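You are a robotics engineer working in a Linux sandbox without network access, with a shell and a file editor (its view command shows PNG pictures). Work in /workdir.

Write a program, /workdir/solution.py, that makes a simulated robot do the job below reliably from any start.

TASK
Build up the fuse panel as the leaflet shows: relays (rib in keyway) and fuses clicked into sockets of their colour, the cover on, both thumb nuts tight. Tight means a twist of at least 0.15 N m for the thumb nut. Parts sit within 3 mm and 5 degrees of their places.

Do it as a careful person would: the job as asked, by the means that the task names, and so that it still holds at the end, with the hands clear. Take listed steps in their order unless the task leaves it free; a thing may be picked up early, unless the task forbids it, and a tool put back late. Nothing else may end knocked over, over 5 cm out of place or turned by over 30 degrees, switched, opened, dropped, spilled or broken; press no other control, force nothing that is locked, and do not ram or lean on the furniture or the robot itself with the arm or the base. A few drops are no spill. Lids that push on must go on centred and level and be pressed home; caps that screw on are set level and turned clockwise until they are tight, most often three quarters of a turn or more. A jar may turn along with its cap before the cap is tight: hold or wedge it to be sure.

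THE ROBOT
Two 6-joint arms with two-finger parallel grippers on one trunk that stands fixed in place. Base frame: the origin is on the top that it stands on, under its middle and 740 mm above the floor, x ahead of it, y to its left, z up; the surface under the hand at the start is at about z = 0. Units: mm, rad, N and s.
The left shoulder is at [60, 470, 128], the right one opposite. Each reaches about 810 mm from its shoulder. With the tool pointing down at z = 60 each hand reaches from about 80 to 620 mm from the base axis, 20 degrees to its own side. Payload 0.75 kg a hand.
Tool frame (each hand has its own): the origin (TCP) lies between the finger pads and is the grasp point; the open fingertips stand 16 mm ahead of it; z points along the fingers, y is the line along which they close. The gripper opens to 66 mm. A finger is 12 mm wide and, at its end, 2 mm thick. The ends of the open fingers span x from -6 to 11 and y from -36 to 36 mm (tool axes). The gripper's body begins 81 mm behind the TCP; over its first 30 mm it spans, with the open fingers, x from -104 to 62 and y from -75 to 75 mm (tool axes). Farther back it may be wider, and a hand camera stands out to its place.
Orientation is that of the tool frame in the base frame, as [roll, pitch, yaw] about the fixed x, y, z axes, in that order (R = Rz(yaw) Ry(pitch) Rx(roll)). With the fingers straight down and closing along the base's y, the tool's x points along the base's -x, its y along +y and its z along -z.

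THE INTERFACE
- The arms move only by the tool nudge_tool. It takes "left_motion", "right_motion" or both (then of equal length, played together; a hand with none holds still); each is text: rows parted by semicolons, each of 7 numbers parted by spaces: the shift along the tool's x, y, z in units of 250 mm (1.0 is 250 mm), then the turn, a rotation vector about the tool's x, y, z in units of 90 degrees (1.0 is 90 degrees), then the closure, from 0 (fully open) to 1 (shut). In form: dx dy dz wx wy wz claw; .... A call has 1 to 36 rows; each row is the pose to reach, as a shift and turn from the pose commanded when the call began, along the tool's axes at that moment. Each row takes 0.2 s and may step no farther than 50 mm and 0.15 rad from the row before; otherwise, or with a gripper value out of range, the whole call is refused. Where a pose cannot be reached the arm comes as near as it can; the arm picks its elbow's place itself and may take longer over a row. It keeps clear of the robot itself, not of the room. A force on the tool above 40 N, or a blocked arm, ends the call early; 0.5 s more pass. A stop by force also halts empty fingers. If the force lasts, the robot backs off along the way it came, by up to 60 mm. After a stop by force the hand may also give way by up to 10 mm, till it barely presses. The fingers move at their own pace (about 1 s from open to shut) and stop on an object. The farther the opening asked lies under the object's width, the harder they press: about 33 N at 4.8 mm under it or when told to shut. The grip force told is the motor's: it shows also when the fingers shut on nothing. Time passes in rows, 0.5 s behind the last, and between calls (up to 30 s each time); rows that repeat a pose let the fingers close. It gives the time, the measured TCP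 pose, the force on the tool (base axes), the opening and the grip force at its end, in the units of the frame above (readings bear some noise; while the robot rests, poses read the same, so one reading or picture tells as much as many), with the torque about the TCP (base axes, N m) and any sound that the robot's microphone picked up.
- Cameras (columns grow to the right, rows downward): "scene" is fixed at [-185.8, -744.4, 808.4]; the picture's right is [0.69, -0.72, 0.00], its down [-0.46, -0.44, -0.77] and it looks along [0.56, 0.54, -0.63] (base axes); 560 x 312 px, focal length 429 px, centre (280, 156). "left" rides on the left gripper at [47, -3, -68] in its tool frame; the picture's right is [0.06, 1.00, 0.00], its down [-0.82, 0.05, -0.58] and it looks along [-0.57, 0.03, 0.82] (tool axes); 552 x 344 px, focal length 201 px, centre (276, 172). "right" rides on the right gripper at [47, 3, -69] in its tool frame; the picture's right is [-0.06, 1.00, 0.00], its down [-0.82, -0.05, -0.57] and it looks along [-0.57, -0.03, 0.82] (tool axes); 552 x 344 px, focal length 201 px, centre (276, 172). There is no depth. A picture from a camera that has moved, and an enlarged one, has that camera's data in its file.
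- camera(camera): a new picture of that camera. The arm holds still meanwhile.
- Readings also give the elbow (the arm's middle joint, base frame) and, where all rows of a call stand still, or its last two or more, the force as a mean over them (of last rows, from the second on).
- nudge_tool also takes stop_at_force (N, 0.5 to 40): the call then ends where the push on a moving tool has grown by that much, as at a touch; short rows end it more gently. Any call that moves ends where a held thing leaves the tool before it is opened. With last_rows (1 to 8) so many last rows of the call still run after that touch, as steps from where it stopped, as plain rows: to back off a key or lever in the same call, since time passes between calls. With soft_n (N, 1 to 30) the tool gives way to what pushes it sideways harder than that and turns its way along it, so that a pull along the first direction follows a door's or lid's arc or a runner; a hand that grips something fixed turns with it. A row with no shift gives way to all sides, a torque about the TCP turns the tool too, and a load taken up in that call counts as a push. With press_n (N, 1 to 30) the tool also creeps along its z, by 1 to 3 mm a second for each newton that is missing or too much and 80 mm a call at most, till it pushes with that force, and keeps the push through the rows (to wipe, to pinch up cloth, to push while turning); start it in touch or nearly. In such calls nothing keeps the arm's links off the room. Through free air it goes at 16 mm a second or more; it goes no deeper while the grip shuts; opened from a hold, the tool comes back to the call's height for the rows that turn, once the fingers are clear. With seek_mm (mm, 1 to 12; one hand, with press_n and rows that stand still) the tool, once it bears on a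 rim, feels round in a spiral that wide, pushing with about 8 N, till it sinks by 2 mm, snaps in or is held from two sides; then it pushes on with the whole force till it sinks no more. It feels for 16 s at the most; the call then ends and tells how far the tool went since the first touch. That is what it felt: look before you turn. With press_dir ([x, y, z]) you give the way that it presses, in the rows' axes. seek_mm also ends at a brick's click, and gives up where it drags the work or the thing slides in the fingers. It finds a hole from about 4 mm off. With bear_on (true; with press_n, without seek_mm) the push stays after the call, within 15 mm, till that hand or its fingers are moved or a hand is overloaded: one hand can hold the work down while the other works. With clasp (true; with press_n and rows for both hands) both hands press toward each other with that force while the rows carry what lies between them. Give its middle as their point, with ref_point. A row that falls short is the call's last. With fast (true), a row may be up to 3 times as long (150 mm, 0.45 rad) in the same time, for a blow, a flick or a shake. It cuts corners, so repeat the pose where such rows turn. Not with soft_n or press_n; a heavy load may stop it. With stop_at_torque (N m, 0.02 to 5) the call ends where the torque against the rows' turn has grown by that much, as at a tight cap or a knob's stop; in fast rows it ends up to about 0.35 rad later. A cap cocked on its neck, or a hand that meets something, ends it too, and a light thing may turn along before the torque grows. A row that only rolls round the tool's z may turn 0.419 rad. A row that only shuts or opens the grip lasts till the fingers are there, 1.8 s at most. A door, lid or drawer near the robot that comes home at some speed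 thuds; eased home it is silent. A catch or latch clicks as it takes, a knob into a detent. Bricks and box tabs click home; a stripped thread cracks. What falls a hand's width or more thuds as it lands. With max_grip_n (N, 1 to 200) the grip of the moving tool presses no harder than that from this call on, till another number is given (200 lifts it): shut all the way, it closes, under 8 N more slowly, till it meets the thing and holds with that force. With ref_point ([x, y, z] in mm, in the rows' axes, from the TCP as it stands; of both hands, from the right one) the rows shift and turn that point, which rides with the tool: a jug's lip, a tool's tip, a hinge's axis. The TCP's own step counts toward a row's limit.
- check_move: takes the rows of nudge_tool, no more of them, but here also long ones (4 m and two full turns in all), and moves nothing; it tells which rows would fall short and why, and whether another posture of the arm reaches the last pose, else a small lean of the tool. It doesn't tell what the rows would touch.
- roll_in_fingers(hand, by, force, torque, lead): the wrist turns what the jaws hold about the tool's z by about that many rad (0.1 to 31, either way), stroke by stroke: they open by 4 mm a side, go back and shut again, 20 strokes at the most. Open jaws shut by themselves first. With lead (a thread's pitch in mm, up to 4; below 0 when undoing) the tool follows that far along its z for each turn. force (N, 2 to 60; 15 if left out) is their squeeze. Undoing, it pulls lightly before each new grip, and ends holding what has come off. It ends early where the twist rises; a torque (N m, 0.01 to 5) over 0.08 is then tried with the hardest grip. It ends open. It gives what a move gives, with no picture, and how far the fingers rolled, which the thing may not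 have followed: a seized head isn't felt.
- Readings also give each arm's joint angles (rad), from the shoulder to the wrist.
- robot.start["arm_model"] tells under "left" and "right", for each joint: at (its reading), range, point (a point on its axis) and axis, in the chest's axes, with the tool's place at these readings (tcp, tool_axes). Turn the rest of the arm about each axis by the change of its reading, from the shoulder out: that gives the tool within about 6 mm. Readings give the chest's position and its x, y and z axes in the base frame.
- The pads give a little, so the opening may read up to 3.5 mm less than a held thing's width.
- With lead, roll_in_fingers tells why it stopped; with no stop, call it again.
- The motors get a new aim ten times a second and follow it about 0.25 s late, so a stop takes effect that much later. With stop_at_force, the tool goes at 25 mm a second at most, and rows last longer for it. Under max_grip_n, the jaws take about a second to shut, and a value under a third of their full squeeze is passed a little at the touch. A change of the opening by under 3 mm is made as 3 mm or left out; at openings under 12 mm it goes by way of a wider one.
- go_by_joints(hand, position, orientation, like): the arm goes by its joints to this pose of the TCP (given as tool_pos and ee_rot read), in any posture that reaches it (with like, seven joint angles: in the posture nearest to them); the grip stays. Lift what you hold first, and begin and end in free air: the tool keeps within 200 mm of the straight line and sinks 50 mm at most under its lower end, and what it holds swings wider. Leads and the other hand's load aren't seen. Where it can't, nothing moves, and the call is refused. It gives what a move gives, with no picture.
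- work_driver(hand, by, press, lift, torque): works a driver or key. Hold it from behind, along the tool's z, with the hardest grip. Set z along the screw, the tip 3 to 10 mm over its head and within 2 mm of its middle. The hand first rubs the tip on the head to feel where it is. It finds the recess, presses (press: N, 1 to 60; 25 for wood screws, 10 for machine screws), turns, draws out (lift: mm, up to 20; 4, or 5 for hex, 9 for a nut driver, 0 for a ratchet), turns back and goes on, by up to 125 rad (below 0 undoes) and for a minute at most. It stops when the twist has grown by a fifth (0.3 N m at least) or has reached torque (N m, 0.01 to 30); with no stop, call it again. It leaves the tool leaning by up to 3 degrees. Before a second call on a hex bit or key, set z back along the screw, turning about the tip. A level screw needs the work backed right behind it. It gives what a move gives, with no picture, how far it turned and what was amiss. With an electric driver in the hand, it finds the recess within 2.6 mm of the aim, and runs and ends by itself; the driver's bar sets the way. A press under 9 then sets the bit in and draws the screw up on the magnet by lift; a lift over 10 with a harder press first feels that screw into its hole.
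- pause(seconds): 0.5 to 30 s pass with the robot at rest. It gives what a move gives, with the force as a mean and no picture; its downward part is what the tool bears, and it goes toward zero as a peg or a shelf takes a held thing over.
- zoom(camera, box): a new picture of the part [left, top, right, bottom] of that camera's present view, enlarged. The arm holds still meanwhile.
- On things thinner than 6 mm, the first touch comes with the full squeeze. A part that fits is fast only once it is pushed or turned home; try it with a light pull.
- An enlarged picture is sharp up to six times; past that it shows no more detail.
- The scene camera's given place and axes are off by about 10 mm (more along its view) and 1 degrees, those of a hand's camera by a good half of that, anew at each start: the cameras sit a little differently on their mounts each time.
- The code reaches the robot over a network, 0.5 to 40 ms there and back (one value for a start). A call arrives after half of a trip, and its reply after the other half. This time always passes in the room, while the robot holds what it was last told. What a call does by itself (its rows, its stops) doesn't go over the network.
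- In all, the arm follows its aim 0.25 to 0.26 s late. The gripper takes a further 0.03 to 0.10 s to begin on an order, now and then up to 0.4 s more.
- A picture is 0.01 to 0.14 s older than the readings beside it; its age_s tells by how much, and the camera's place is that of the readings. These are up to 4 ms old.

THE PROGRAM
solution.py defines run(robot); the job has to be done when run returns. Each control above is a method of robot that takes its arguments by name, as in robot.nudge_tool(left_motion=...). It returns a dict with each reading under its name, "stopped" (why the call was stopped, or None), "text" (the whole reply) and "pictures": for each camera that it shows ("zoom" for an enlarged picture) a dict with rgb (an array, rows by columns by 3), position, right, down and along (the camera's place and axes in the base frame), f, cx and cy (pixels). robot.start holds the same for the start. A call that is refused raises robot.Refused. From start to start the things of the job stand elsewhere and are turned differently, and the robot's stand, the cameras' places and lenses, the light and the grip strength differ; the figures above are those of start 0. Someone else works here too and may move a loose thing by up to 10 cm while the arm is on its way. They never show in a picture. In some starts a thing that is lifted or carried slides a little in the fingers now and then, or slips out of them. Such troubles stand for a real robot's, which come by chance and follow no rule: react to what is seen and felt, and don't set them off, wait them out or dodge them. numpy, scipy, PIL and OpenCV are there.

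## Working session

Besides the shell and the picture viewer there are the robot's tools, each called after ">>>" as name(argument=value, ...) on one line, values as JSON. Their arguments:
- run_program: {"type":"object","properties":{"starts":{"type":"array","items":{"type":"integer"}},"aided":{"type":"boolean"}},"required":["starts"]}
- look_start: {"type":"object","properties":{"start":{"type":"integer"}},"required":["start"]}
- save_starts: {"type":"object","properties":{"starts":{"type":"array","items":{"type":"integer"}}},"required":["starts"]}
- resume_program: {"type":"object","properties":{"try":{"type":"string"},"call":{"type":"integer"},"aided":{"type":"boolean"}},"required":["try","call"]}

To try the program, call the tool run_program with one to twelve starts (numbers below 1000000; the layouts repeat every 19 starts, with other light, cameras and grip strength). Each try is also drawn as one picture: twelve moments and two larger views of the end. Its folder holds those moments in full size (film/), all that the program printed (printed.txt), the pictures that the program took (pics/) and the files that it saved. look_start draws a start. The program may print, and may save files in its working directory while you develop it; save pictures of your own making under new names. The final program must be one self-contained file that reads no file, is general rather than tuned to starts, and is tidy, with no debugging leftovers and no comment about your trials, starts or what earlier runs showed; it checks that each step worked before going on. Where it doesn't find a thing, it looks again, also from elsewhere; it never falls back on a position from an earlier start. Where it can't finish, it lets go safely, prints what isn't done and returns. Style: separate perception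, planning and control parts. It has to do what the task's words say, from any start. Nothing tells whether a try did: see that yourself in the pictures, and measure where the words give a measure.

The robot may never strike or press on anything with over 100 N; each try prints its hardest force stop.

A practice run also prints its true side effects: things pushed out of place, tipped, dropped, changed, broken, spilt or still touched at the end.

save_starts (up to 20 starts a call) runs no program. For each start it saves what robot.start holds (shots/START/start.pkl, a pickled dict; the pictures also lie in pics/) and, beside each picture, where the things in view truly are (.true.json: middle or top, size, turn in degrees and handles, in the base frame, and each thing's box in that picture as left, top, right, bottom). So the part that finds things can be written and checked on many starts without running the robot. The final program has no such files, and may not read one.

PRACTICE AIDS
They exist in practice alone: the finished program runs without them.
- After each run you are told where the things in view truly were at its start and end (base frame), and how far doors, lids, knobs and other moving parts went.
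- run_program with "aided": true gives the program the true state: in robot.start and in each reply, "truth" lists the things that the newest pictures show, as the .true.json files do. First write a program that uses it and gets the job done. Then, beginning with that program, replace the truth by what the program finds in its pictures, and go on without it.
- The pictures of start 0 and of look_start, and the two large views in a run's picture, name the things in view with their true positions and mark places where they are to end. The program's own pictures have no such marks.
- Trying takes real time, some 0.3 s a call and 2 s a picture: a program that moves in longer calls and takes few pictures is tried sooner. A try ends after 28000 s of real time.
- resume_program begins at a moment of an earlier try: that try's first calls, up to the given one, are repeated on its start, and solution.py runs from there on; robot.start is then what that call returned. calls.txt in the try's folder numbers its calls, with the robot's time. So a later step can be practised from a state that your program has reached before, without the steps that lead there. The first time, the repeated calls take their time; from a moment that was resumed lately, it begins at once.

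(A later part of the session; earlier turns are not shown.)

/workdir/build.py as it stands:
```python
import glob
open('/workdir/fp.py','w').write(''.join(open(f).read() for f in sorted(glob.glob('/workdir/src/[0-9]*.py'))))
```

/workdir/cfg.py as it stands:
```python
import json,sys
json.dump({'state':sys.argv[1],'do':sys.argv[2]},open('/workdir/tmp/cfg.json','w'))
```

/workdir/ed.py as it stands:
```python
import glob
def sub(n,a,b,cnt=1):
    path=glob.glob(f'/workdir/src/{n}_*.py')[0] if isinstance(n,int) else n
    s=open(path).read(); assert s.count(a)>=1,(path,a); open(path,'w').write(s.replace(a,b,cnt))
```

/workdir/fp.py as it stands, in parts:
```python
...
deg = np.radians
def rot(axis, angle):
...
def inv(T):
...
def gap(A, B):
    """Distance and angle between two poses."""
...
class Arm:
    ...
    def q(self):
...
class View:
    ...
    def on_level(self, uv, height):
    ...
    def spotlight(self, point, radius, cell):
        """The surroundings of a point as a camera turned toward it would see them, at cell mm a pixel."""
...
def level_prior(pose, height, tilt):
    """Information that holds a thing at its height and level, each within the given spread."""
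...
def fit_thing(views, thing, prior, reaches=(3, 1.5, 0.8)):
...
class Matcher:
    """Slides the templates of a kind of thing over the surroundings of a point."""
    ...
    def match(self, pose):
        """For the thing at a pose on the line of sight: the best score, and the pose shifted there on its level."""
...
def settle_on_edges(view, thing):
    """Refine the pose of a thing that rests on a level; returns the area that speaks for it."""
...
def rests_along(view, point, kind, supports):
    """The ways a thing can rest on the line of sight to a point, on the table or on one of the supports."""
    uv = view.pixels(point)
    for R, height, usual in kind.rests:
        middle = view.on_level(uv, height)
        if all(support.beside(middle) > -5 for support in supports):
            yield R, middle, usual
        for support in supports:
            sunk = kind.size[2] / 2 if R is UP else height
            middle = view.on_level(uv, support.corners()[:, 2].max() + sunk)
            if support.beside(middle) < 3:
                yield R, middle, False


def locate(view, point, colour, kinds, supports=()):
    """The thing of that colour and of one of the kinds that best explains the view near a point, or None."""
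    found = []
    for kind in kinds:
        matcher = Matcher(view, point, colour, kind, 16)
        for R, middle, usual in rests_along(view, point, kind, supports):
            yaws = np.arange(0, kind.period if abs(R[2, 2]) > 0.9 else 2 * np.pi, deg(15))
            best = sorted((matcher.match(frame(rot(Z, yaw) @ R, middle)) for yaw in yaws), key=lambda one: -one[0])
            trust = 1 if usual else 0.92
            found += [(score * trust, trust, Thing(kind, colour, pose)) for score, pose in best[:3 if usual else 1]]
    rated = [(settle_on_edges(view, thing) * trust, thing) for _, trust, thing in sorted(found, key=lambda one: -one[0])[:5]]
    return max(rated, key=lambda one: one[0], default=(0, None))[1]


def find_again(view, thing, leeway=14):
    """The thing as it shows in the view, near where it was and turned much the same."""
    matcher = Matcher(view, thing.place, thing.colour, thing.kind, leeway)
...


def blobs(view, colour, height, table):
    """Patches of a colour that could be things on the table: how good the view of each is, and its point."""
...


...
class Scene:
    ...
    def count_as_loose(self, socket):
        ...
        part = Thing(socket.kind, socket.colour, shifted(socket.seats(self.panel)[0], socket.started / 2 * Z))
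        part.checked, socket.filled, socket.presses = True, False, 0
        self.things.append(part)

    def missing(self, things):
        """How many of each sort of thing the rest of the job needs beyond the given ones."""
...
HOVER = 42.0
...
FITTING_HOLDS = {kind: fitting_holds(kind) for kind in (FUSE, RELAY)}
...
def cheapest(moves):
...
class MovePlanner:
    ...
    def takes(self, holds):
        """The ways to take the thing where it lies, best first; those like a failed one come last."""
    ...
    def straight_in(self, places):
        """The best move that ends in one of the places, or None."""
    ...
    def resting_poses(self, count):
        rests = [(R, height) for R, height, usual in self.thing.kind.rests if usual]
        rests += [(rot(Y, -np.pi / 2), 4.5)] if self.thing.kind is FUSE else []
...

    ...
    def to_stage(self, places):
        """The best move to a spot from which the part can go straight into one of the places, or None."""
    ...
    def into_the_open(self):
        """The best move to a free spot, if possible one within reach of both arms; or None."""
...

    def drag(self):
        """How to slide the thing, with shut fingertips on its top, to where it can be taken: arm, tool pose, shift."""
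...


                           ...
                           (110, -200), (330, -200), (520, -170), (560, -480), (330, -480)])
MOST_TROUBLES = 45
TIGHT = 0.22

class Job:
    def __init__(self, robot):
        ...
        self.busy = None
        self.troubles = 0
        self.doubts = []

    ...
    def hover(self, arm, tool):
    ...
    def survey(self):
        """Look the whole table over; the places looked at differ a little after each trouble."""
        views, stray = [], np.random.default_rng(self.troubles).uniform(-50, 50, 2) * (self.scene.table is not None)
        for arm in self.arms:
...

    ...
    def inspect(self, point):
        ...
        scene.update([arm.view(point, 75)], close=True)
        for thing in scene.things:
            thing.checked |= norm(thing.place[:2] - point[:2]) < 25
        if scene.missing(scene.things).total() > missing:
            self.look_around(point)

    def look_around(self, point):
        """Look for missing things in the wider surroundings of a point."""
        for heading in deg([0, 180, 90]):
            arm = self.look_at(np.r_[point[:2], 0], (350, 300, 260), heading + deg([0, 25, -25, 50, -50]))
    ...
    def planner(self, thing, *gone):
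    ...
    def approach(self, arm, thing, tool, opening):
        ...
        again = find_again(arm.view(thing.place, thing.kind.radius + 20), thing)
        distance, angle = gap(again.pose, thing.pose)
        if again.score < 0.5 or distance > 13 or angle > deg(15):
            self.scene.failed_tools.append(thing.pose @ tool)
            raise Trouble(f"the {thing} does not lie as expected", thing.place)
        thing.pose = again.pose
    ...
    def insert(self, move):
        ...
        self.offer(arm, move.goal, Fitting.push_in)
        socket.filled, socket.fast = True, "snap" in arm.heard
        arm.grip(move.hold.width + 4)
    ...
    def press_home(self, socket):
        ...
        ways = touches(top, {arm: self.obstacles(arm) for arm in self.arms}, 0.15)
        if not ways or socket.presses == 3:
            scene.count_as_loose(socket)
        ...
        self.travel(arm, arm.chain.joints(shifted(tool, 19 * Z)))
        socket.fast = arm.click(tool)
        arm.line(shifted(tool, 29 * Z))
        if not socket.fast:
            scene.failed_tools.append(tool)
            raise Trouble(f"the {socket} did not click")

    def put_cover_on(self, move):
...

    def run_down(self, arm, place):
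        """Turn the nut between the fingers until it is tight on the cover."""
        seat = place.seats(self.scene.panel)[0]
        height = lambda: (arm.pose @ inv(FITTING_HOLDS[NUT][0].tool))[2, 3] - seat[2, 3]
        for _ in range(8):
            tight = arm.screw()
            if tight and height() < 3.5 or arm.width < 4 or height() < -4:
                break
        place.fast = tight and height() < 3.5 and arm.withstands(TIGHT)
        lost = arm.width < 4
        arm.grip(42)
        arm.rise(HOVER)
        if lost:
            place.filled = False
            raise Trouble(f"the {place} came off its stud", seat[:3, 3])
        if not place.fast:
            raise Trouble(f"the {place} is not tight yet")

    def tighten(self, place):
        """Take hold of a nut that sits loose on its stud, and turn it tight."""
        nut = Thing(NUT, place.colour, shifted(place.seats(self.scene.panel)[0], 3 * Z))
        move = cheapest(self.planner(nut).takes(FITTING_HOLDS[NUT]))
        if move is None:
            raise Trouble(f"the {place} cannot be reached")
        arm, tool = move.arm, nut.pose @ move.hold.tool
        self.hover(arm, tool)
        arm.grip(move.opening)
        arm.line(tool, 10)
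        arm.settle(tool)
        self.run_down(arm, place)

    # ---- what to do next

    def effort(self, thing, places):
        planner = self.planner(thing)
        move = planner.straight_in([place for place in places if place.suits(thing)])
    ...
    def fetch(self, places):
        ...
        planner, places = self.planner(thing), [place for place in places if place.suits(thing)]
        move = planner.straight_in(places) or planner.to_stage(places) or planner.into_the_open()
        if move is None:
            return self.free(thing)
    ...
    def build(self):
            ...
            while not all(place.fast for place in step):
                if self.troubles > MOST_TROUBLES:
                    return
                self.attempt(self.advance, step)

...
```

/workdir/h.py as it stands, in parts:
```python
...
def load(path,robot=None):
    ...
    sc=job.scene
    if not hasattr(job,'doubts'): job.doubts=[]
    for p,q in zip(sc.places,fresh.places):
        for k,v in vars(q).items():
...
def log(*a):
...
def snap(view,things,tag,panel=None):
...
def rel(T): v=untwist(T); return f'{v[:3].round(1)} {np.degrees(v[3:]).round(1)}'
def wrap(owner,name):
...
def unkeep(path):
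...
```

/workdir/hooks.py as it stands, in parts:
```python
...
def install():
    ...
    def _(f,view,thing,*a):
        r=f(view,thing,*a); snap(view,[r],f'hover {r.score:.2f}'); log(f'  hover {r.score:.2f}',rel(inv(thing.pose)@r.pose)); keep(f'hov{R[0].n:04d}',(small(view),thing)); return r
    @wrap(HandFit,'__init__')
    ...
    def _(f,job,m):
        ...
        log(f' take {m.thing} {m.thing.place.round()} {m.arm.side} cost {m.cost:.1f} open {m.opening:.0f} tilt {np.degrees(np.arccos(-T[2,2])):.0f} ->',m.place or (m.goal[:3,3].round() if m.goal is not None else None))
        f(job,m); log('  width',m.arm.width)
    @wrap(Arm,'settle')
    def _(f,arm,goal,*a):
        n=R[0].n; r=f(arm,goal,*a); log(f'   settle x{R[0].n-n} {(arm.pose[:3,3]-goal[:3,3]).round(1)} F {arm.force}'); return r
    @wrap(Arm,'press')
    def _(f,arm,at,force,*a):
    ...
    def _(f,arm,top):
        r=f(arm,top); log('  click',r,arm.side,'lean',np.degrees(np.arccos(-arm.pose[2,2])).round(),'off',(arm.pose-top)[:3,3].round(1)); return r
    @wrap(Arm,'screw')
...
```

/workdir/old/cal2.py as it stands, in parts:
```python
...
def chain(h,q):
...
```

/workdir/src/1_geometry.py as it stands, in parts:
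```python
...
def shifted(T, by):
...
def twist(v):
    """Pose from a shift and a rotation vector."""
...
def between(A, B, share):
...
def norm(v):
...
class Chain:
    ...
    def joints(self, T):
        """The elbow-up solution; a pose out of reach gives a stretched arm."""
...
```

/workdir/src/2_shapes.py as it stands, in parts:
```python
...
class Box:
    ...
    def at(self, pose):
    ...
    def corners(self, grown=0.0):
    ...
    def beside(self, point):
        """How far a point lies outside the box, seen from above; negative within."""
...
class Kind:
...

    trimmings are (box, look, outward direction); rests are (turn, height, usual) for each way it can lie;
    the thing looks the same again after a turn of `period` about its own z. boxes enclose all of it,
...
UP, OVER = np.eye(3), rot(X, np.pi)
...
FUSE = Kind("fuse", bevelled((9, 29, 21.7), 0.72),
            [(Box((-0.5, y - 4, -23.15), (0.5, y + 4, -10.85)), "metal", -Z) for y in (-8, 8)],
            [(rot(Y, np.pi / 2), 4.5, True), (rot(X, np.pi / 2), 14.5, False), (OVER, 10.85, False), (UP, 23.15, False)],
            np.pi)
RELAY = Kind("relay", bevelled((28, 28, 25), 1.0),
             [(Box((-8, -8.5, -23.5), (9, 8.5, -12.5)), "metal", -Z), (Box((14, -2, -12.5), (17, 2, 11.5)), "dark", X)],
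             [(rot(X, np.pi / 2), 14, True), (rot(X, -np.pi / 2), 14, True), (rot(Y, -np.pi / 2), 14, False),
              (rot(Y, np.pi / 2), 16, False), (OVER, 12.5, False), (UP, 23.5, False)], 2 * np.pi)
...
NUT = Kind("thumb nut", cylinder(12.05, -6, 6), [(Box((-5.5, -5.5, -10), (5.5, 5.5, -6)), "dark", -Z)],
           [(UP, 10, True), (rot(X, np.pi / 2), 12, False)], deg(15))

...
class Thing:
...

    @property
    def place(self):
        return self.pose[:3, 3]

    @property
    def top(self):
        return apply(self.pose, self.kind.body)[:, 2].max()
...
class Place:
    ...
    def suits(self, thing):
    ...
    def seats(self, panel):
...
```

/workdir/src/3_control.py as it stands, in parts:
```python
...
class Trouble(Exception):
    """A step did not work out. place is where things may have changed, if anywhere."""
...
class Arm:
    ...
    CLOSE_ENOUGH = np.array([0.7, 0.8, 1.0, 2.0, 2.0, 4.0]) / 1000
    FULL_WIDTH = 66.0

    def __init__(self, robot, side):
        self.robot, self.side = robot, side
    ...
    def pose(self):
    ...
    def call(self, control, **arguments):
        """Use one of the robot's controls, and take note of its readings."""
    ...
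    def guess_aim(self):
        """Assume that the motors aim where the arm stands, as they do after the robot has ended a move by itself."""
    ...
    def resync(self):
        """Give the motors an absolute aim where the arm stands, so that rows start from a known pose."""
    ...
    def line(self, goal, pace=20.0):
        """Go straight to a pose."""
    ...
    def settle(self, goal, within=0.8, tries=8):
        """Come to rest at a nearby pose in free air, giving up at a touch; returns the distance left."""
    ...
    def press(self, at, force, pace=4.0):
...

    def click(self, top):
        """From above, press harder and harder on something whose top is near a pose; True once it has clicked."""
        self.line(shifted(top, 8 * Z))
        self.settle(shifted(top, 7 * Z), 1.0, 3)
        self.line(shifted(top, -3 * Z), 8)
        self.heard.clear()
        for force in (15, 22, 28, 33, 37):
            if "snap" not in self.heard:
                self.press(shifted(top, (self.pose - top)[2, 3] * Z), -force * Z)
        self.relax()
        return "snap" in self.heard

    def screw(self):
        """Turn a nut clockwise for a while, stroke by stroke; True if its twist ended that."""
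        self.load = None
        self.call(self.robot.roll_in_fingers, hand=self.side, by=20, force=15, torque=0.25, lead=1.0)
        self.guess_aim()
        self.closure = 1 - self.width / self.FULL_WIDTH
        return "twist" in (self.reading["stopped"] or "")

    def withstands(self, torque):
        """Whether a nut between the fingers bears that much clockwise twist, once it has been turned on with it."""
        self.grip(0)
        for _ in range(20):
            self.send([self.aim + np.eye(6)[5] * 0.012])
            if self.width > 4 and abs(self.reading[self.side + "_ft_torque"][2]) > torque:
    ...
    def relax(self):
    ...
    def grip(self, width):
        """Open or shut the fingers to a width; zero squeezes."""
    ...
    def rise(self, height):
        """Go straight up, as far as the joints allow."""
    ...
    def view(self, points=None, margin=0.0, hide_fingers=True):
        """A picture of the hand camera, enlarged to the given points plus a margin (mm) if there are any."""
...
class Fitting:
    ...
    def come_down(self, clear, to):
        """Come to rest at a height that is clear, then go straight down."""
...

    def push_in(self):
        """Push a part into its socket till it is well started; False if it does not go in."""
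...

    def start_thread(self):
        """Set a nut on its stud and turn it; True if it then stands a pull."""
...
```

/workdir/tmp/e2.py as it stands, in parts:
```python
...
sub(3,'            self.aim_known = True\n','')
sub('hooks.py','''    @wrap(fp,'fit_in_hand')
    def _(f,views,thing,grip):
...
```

View /workdir/tmp/g.png

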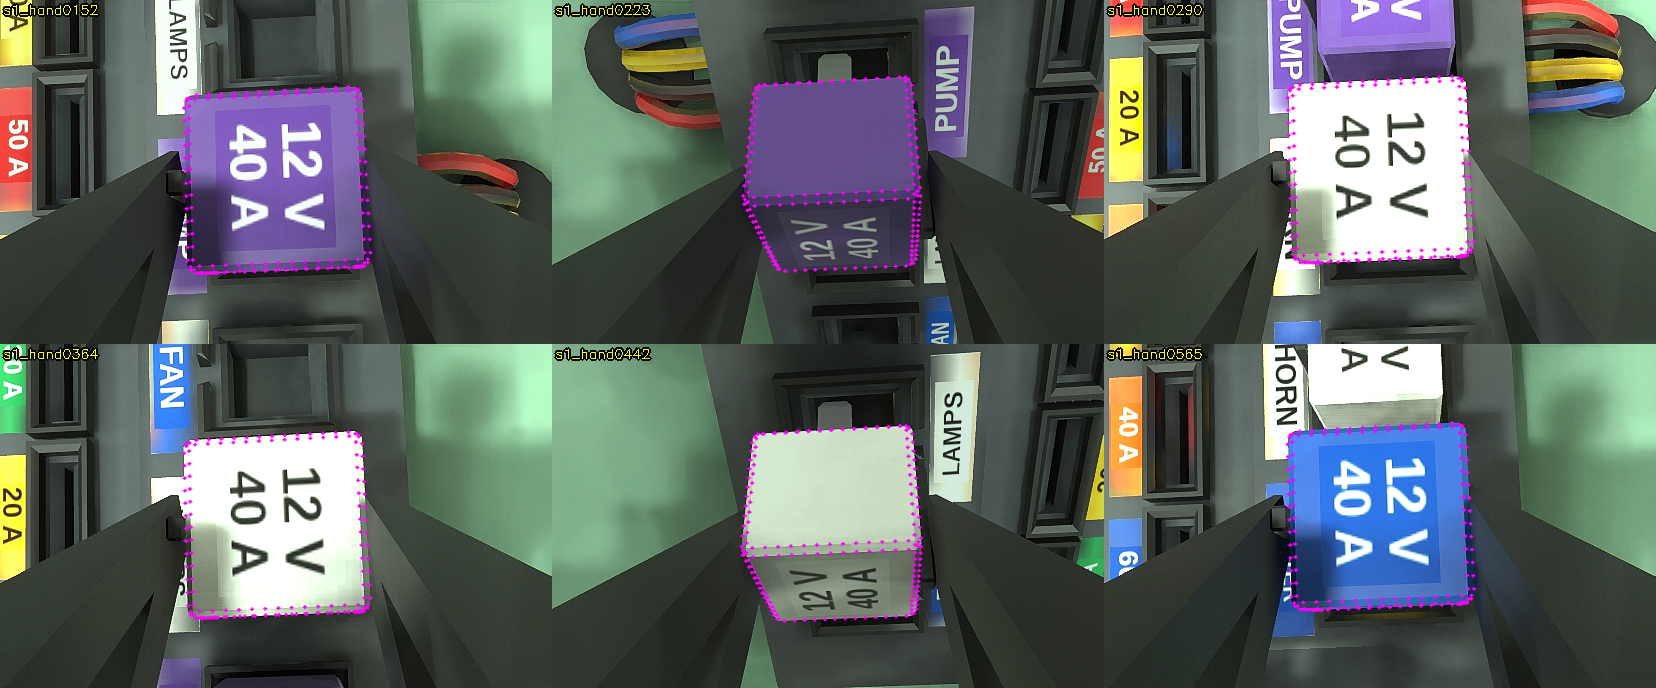

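```bash
cd /workdir; export OMP_NUM_THREADS=1 OPENBLAS_NUM_THREADS=1; cat > tmp/e3.py <<'E'
from ed import sub
def cut(n,a,b,new):
    import glob
    p=glob.glob(f'/workdir/src/{n}_*.py')[0]; s=open(p).read(); i=s.index(a); j=s.index(b,i) if b else len(s); open(p,'w').write(s[:i]+new+s[j:])
# rests carry odds
s=open('src/2_shapes.py').read()
s=s.replace('(rot(X, np.pi / 2), 12, False)','(rot(X, np.pi / 2), 12, 0.75)').replace(', True)',', 1)').replace(', False)',', 0.92)')
s=s.replace('rests are (turn, height, usual) for each way it can lie;','rests are (turn, height, odds) for each way it can lie;')
open('src/2_shapes.py','w').write(s)
cut(4,'    for R, height, usual in kind.rests:','def locate','''    for R, height, odds in kind.rests:
        middle = view.on_level(uv, height)
        if all(support.beside(middle) > -5 for support in supports):
            yield R, middle, odds
        for support in supports:
            sunk = kind.size[2] / 2 if R is UP else height
            middle = view.on_level(uv, support.corners()[:, 2].max() + sunk)
            if support.beside(middle) < 3:
                yield R, middle, min(odds, 0.92)


''')
sub(4,'for R, middle, usual in rests_along','for R, middle, odds in rests_along')
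sub(4,'''            trust = 1 if usual else 0.92
            found += [(score * trust, trust, Thing(kind, colour, pose)) for score, pose in best[:3 if usual else 1]]
    rated = [(settle_on_edges(view, thing) * trust, thing) for _, trust, thing in''','''            found += [(score * odds, odds, Thing(kind, colour, pose)) for score, pose in best[:3 if odds == 1 else 1]]
    rated = [(settle_on_edges(view, thing) * odds, thing) for _, odds, thing in''')
sub(7,'for R, height, usual in self.thing.kind.rests if usual]','for R, height, odds in self.thing.kind.rests if odds == 1]')
cut(4,'def find_again','def blobs','''def find_again(view, thing):
    """The thing as a close view shows it, near where it was and turned much the same; or None.

    Glare lowers the score, but a thing that has gone scores below zero. A part that shows well
    also tells its height by its size.
    """
    again = Thing(thing.kind, thing.colour, Matcher(view, thing.place, thing.colour, thing.kind, 14).match(thing.pose)[1])
    settle_on_edges(view, again)
    distance, angle = gap(again.pose, thing.pose)
    if again.score < 0 or distance > (13 if again.score > 0.5 else 5) or angle > deg(15 if again.score > 0.5 else 5):
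        return None
    if again.score > 0.65 and thing.kind in (FUSE, RELAY):
        spot = view.spotlight(again.place, thing.kind.radius + 12, 0.2)
        again.pose = fit_thing([spot], again, level_prior(again.pose, 0.7, 0.003), (1.5, 1, 0.6)).pose
    return again


''')
cut(3,'    def click(self, top):','    def withstands','''    def click(self, top):
        """From above, press harder and harder on a part whose top is near a pose, until it clicks.

        Returns how far below that pose the fingertips got.
        """
        depth = lambda: top[2, 3] - self.pose[2, 3]
        self.line(shifted(top, 8 * Z))
        self.settle(shifted(top, 7 * Z), 1.0, 3)
        self.heard.clear()
        self.line(shifted(top, -3 * Z), 8)
        for force in (12, 21, 28, 33, 37, 41):
            if not self.clicked and depth() < self.NOTHING_THERE:
                self.press(shifted(top, -depth() * Z), -force * Z)
        self.relax()
        return depth()

    def screw(self):
        """Turn a nut clockwise by two turns, stroke by stroke; True if its twist ended that."""
        self.load = None
        self.call(self.robot.roll_in_fingers, hand=self.side, by=10.4, force=15, torque=0.25, lead=1.0)
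        self.closure = float(np.clip(1 - self.width / self.FULL_WIDTH, 0, 1))
        self.guess_aim()
        return "twist" in (self.reading["stopped"] or "")

''')
sub(3,'Turn a nut clockwise by two turns, stroke','Turn a nut clockwise for a while, stroke')
sub(3,'    FULL_WIDTH = 66.0\n','    FULL_WIDTH = 66.0\n    NOTHING_THERE = 9.5\n')
sub(3,'''    @property
    def hand(self):''','''    @property
    def clicked(self):
        return any("snap" in sound for sound in self.heard)

    @property
    def hand(self):''')
cut(3,'    def push_in(self):','    def start_thread','''    def find_way_in(self, clear, depth, force, strays):
        """Come down over the seat, or else beside it by one of the strays, till a light push takes the load below a depth."""
        aimed = self.seat
        for stray in [np.zeros(6)] + [side * np.array(stray) for stray in strays for side in (1, -1)]:
            self.seat = aimed @ twist(stray)
            self.come_down(clear, depth - 1.5)
            self.arm.press(self.at(self.height), -force * Z)
            if self.height < depth:
                return True
        return False

    def push_in(self):
        """Push a part into its socket till it is well started; False if it does not go in."""
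        if self.find_way_in(18, 10.3, 9, [(0, 1.6, 0, 0, 0, 0)]):
            for force in (16, 22, 26):
                if self.height > 6:
                    self.arm.press(self.at(self.height), -force * Z)
        self.arm.relax()
        return -3 < self.height < 7

    def lower_onto_studs(self):
        """Lower the cover over the studs; False if it does not come down."""
        if self.find_way_in(16, 9.5, 4, [(2, 0, 0, 0, 0, 0), (0, 2, 0, 0, 0, 0), (0, 0, 0, 0, 0, deg(1))]):
            self.arm.line(self.at(0), 5)
            self.arm.press(self.at(self.height), -8 * Z)
        self.arm.relax()
        return self.height < 2.5

''')
sub(8,'np.random.default_rng(self.troubles)','np.random.default_rng(self.actions)')
sub(8,'the places looked at differ a little after each trouble.','the places looked at differ a little each time.')
sub(8,'MOST_TROUBLES = 45\n','MOST_ACTIONS, MOST_TROUBLES = 220, 45\n')
sub(8,'        self.troubles = 0\n','        self.actions = self.troubles = 0\n')
sub(8,'''        for thing in scene.things:
            thing.checked |= norm(thing.place[:2] - point[:2]) < 25
        if scene.missing(scene.things).total() > missing:
            self.look_around(point)
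''','''        if scene.missing(scene.things).total() > missing:
            self.troubles += 0.5
            self.look_around(point)
        for thing in scene.things:
            thing.checked |= norm(thing.place[:2] - point[:2]) < 25
''')
sub(8,'''        distance, angle = gap(again.pose, thing.pose)
        if again.score < 0.5 or distance > 13 or angle > deg(15):
            self.scene.failed_tools.append(thing.pose @ tool)
''','''        if again is None:
            self.scene.failed_tools.append(thing.pose @ tool)
            self.scene.things.remove(thing)
''')
sub(8,'socket.filled, socket.fast = True, "snap" in arm.heard','socket.filled, socket.fast, socket.presses = True, arm.clicked, 0')
sub(5,'part.checked, socket.filled, socket.presses = True, False, 0','part.checked, socket.filled = True, False')
sub(8,'socket.presses == 3','socket.presses == 2')
sub(8,'''        socket.fast = arm.click(tool)
        arm.line(shifted(tool, 29 * Z))
        if not socket.fast:
            scene.failed_tools.append(tool)
            raise Trouble(f"the {socket} did not click")
''','''        depth = arm.click(tool)
        socket.fast, socket.filled = arm.clicked, arm.clicked or depth < arm.NOTHING_THERE
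        arm.line(shifted(tool, 29 * Z))
        if not socket.filled:
            raise Trouble(f"the {socket} is not in its socket", top)
        if not socket.fast:
            scene.failed_tools.append(tool)
            raise Trouble(f"the {socket} did not click")
''')
cut(8,'    def run_down','    # ---- what to do next','''    def run_down(self, arm, place):
        """Turn the nut between the fingers until it is tight; the hand goes back over the stud after each few strokes."""
        over = shifted(place.seats(self.scene.panel)[0], 3.5 * Z) @ FITTING_HOLDS[NUT][0].tool
        for _ in range(8):
            place.fast = arm.screw() and arm.withstands(TIGHT)
            arm.grip(38)
            if place.fast:
                break
            goal = arm.chain.tool(np.r_[arm.chain.joints(over)[:5], arm.q[5]])
            arm.resync()
            arm.line(goal, 10)
            arm.settle(goal, 1.2, 3)
        arm.rise(HOVER)
        if not place.fast:
            raise Trouble(f"the {place} is not tight yet")

    def tighten(self, place):
        """Take hold of a nut that sits loose on its stud, and turn it tight."""
        nut = Thing(NUT, place.colour, shifted(place.seats(self.scene.panel)[0], 3.5 * Z))
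        move = cheapest(self.planner(nut).takes(FITTING_HOLDS[NUT]))
        if move is None:
            raise Trouble(f"the {place} cannot be reached")
        arm, tool = move.arm, nut.pose @ move.hold.tool
        self.hover(arm, tool)
        arm.grip(move.opening)
        arm.line(tool, 10)
        arm.settle(tool)
        arm.grip(0)
        if arm.width < 15:
            place.filled = False
            arm.grip(move.opening)
            raise Trouble(f"the {place} is not on its stud", nut.place)
        self.run_down(arm, place)

''')
sub(8,'''        move = planner.straight_in(places) or planner.to_stage(places) or planner.into_the_open()
        if move is None:''','''        move = planner.best_move(places)
        if move is None:''')
sub(7,'''    def drag(self):''','''    def best_move(self, places):
        """The next move toward one of the places, or None; an awkward way straight in gives way to an easy detour."""
        direct = self.straight_in(places)
        if direct and direct.cost < 3:
            return direct
        detour = self.to_stage(places)
        if direct and not (detour and detour.cost + 1 < direct.cost):
            return direct
        return detour or self.into_the_open()

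    def drag(self):''')
sub(8,'''                if self.troubles > MOST_TROUBLES:
                    return
                self.attempt''','''                if self.troubles > MOST_TROUBLES or self.actions > MOST_ACTIONS:
                    return
                self.actions += 1
                self.attempt''')
sub('hooks.py',"""r=f(view,thing,*a); snap(view,[r],f'hover {r.score:.2f}'); log(f'  hover {r.score:.2f}',rel(inv(thing.pose)@r.pose)); keep""","""r=f(view,thing,*a); snap(view,[r or thing],f'hover {r.score:.2f}' if r else 'hover NONE'); log(f'  hover {r.score:.2f} dz {r.place[2]-thing.place[2]:.1f} '+rel(inv(thing.pose)@r.pose) if r else '  hover NONE'); keep""")
sub('hooks.py',"log('  click',r,arm.side","log('  click',arm.clicked,arm.side")
sub('hooks.py',"f(job,m); log('  width',m.arm.width)","f(job,m); log('  width',m.arm.width)\n    @wrap(Arm,'grip')\n    def _(f,arm,w):\n        f(arm,w)\n        if w==0: log('   shut',arm.width)")
sub('h.py',"    if not hasattr(job,'doubts'): job.doubts=[]","    if not hasattr(job,'doubts'): job.doubts=[]\n    if not hasattr(job,'actions'): job.actions=0")
E
python3 tmp/e3.py && python3 build.py && grep -n "0.92\|, 1)" src/2_shapes.py; cat > t16.py <<'E'
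from h import *
for f in ['030_start4/hov1167','030_start4/hov1178','030_start4/hov1237','030_start0/hov0134','030_start5/hov0137','030_start3/hov0610']:
    v,t=unkeep(f'runs/{f}.pkl'); r=find_again(v,t); print(f,r and (round(r.score,2),r.place-t.place))
job,n=load('runs/030_start3/state0127.pkl') if os.path.exists('runs/030_start3/state0127.pkl') else load(sorted(glob.glob('runs/030_start3/state*.pkl'))[1])
for t in job.scene.things:
    t0=time.time(); p=job.planner(t); pl=[x for x in job.scene.places if x.suits(t)]; d=p.straight_in(pl); s=p.to_stage(pl); print(t,t.place.round(),d and round(d.cost,1),s and round(s.cost,1),round(time.time()-t0,1))
E
python3 t16.py
```

```text
37:        return apply(self.pose, np.array(list(itertools.product((-1, 1), repeat=3))) * (self.half + grown))
52:    corners = np.array(list(itertools.product((-1, 1), repeat=3)))
83:            [(rot(Y, np.pi / 2), 4.5, 1), (rot(X, np.pi / 2), 14.5, 0.92), (OVER, 10.85, 0.92), (UP, 23.15, 0.92)],
87:             [(rot(X, np.pi / 2), 14, 1), (rot(X, -np.pi / 2), 14, 1), (rot(Y, -np.pi / 2), 14, 0.92),
88:              (rot(Y, np.pi / 2), 16, 0.92), (OVER, 12.5, 0.92), (UP, 23.5, 0.92)], 2 * np.pi)
91:           [(UP, 10, 1), (rot(X, np.pi / 2), 12, 0.75)], deg(15))
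94:COVER = Kind("cover", bevelled((14, 60, 20), 1.68), [], [(UP, 47, 1)], np.pi,
98:RACKS = [Kind("rack", bevelled((*size, RACK_HEIGHT), 0), [], [(UP, RACK_HEIGHT / 2, 1)], np.pi)
101:               [], [(UP, 0, 1)], np.pi,
030_start4/hov1167 (0.8, array([ 0.97, -0.55, -0.29]))
030_start4/hov1178 (0.79, array([-0.46, -1.17, -0.03]))
030_start4/hov1237 (0.79, array([ 0.5 , -0.61, -0.16]))
030_start0/hov0134 (0.75, array([0.  , 0.67, 0.35]))
030_start5/hov0137 None
030_start3/hov0610 (0.11, array([ 0.15, -0.5 , -0.  ]))
blue fuse [132.  -1.   5.] None 0.4 3.9
blue fuse [418.  35.   5.] None 1.1 3.9
red fuse [412. 129.   4.] None 1.3 4.0
green fuse [ 65. 238.   4.] None 0.9 3.9
yellow fuse [424. 195.   5.] None 1.1 4.2
orange fuse [111. -77.   4.] None 0.4 3.9
yellow fuse [453. 255.   4.] 0.7 0.7 3.9
green fuse [533. 352.   4.] 1.2 0.8 3.9
yellow fuse [124. 137.   5.] 0.7 0.6 3.8
blue relay [373. 413.  14.] None 1.4 2.2
dark thumb nut [ 558. -332.   12.] None None 9.5
white relay [358. 103.  14.] None 1.2 2.3
green fuse [526. 299.   4.] 0.6 0.8 4.2
orange fuse [226. 436.   5.] 0.8 1.2 3.9
red fuse [ 44. 162.   4.] 0.7 0.8 4.2
blue relay [ 87. 338.  14.] None 2.4 2.4
white relay [396. 367.  14.] None 2.1 2.2
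dark thumb nut [ 137. -155.   10.] 0.4 -3.0 9.2
dark cover [ 280. -433.   47.] 0.4 -0.9 2.7
purple relay [567. 229.  14.] None 2.2 2.0
```

```bash
cd /workdir; export OMP_NUM_THREADS=1 OPENBLAS_NUM_THREADS=1; cat > t16.py <<'E'
from h import *
R=pickle.load(open('tmp/t14.pkl','rb'))
for r in R:
    if r[0].startswith('4_') and (r[5]<-2 or r[2][0]>560):
        v,t=unkeep(f'runs/030_start4/hov{r[0][2:]}.pkl'); a=find_again(v,t)
        spot=v.spotlight(a.place,t.kind.radius+12,0.2); f=fit_thing([spot],a,level_prior(a.pose,10,0.003),(1.5,1,.6))
        up=a.pose[2,:3]; C=np.linalg.inv(f.information+level_prior(a.pose,10,0.003))
        print(r[0],r[1],r[2],round(r[3]),round(r[4]),round(r[5],1),round(r[6],2),r[7].round(2),'now',(a.place[2]-t.place[2]).round(1),'sigma',np.sqrt(up@C[:3,:3]@up).round(2))
E
python3 t16.py
```

```text
4_0308 rwh [575. 284.] 551 0 -3.6 0.89 [-0.32  0.77  0.89 -0.07  1.46 -0.21] now -0.2 sigma 0.28
4_0590 fre [416. 153.] 482 0 -2.6 0.64 [-0.7   0.51  1.4  -0.07  1.22  0.44] now -0.0 sigma 0.53
4_0726 fye [410.  41.] 440 49 -2.1 1.0 [-0.63  0.49  1.69 -1.22  0.71  1.71] now -1.8 sigma 0.23
4_0775 fgr [500. 179.] 545 20 -3.9 1.0 [-0.42  0.76  0.99 -0.41  1.49 -1.25] now -0.0 sigma 0.52
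4_0928 fgr [426.  42.] 559 0 -2.7 0.82 [-0.85  0.82  0.84 -0.07  1.47  2.22] now -0.2 sigma 0.55
4_0987 fgr [330. 405.] 281 0 -2.6 0.78 [-0.23 -0.09  2.26 -0.07  0.95  0.7 ] now -0.5 sigma 0.49
4_1167 fbl [612. 201.] 537 20 -3.8 1.0 [-0.41  0.73  1.05 -0.19  1.01 -2.84] now -0.3 sigma 0.55
4_1178 fbl [603. 191.] 480 37 -4.7 0.99 [-0.4   0.57  1.46 -0.45  0.49 -2.6 ] now -0.0 sigma 0.43
4_1207 fbl [595. 179.] 478 38 -5.6 0.92 [-0.44  0.56  1.47 -0.39  0.46 -2.71] now -0.2 sigma 0.47
4_1237 fbl [588. 165.] 476 38 -5.2 0.93 [-0.47  0.55  1.48 -0.35  0.45 -2.78] now -0.2 sigma 0.44
4_1314 fbl [584. 161.] 470 38 -4.5 1.0 [-0.49  0.53  1.52 -0.3   0.42 -2.85] now -0.1 sigma 0.51
4_1353 fbl [573. 167.] 458 38 -5.6 0.93 [-0.48  0.5   1.58 -0.36  0.4  -2.75] now -0.0 sigma 0.44
4_1368 fbl [572. 161.] 552 27 -3.3 1.0 [-0.37  0.79  0.94 -0.53  1.24 -1.88] now -0.1 sigma 0.56
4_1382 fbl [576. 170.] 516 26 -3.0 1.0 [-0.41  0.65  1.22 -0.41  0.9  -2.4 ] now -0.4 sigma 0.52
4_1396 fbl [587. 170.] 473 38 -4.9 0.94 [-0.47  0.55  1.5  -0.31  0.43 -2.82] now -0.0 sigma 0.48
4_1409 fbl [582. 165.] 464 38 -5.7 0.96 [-0.48  0.52  1.55 -0.31  0.41 -2.84] now -0.1 sigma 0.5
4_1434 fbl [576. 167.] 516 27 -3.2 1.0 [-0.42  0.64  1.21 -0.41  0.9  -2.4 ] now -0.4 sigma 0.54
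4_1453 fbl [585. 170.] 470 38 -5.4 0.99 [-0.48  0.53  1.52 -0.25  0.42 -2.92] now -0.2 sigma 0.47
4_1468 fbl [581. 165.] 522 27 -3.4 1.0 [-0.42  0.67  1.17 -0.4   0.92 -2.41] now -0.0 sigma 0.52
4_1501 fbl [584. 170.] 522 27 -3.2 1.0 [-0.4   0.66  1.17 -0.4   0.92 -2.4 ] now -0.3 sigma 0.55
4_1540 fbl [590. 168.] 528 27 -3.5 1.0 [-0.4   0.69  1.13 -0.41  0.94 -2.41] now -0.0 sigma 0.54
4_1576 fbl [594. 169.] 530 27 -3.5 0.94 [-0.4   0.7   1.11 -0.4   0.95 -2.41] now -0.2 sigma 0.54
4_1592 fbl [601. 174.] 535 27 -3.4 1.0 [-0.39  0.72  1.08 -0.41  0.97 -2.4 ] now -0.2 sigma 0.54
```

```bash
cd /workdir; export OMP_NUM_THREADS=1 OPENBLAS_NUM_THREADS=1; python3 - <<'E'
from ed import sub
sub(4,'''        again.pose = fit_thing([spot], again, level_prior(again.pose, 0.7, 0.003), (1.5, 1, 0.6)).pose
''','''        fit = fit_thing([spot], again, level_prior(again.pose, 10, 0.003), (1.5, 1, 0.6))
        if fit.share > 0.7 and gap(fit.pose, again.pose)[0] < 10:
            again.pose = between(again.pose, fit.pose, 0.8)
''')
E
python3 build.py; python3 t16.py | cut -c1-130 | head -12; python3 cfg.py none 'job.build(); job.finish()'; rm -rf runs/031*
```

```text
4_0308 rwh [575. 284.] 551 0 -3.6 0.89 [-0.32  0.77  0.89 -0.07  1.46 -0.21] now -2.8 sigma 0.28
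4_0590 fre [416. 153.] 482 0 -2.6 0.64 [-0.7   0.51  1.4  -0.07  1.22  0.44] now -0.0 sigma 0.53
4_0726 fye [410.  41.] 440 49 -2.1 1.0 [-0.63  0.49  1.69 -1.22  0.71  1.71] now -1.7 sigma 0.23
4_0775 fgr [500. 179.] 545 20 -3.9 1.0 [-0.42  0.76  0.99 -0.41  1.49 -1.25] now -3.1 sigma 0.52
4_0928 fgr [426.  42.] 559 0 -2.7 0.82 [-0.85  0.82  0.84 -0.07  1.47  2.22] now -2.2 sigma 0.55
4_0987 fgr [330. 405.] 281 0 -2.6 0.78 [-0.23 -0.09  2.26 -0.07  0.95  0.7 ] now -2.1 sigma 0.49
4_1167 fbl [612. 201.] 537 20 -3.8 1.0 [-0.41  0.73  1.05 -0.19  1.01 -2.84] now -3.1 sigma 0.56
4_1178 fbl [603. 191.] 480 37 -4.7 0.99 [-0.4   0.57  1.46 -0.45  0.49 -2.6 ] now -3.7 sigma 0.43
4_1207 fbl [595. 179.] 478 38 -5.6 0.92 [-0.44  0.56  1.47 -0.39  0.46 -2.71] now -4.4 sigma 0.47
4_1237 fbl [588. 165.] 476 38 -5.2 0.93 [-0.47  0.55  1.48 -0.35  0.45 -2.78] now -4.1 sigma 0.44
4_1314 fbl [584. 161.] 470 38 -4.5 1.0 [-0.49  0.53  1.52 -0.3   0.42 -2.85] now -3.6 sigma 0.51
4_1353 fbl [573. 167.] 458 38 -5.6 0.93 [-0.48  0.5   1.58 -0.36  0.4  -2.75] now -4.5 sigma 0.44
```

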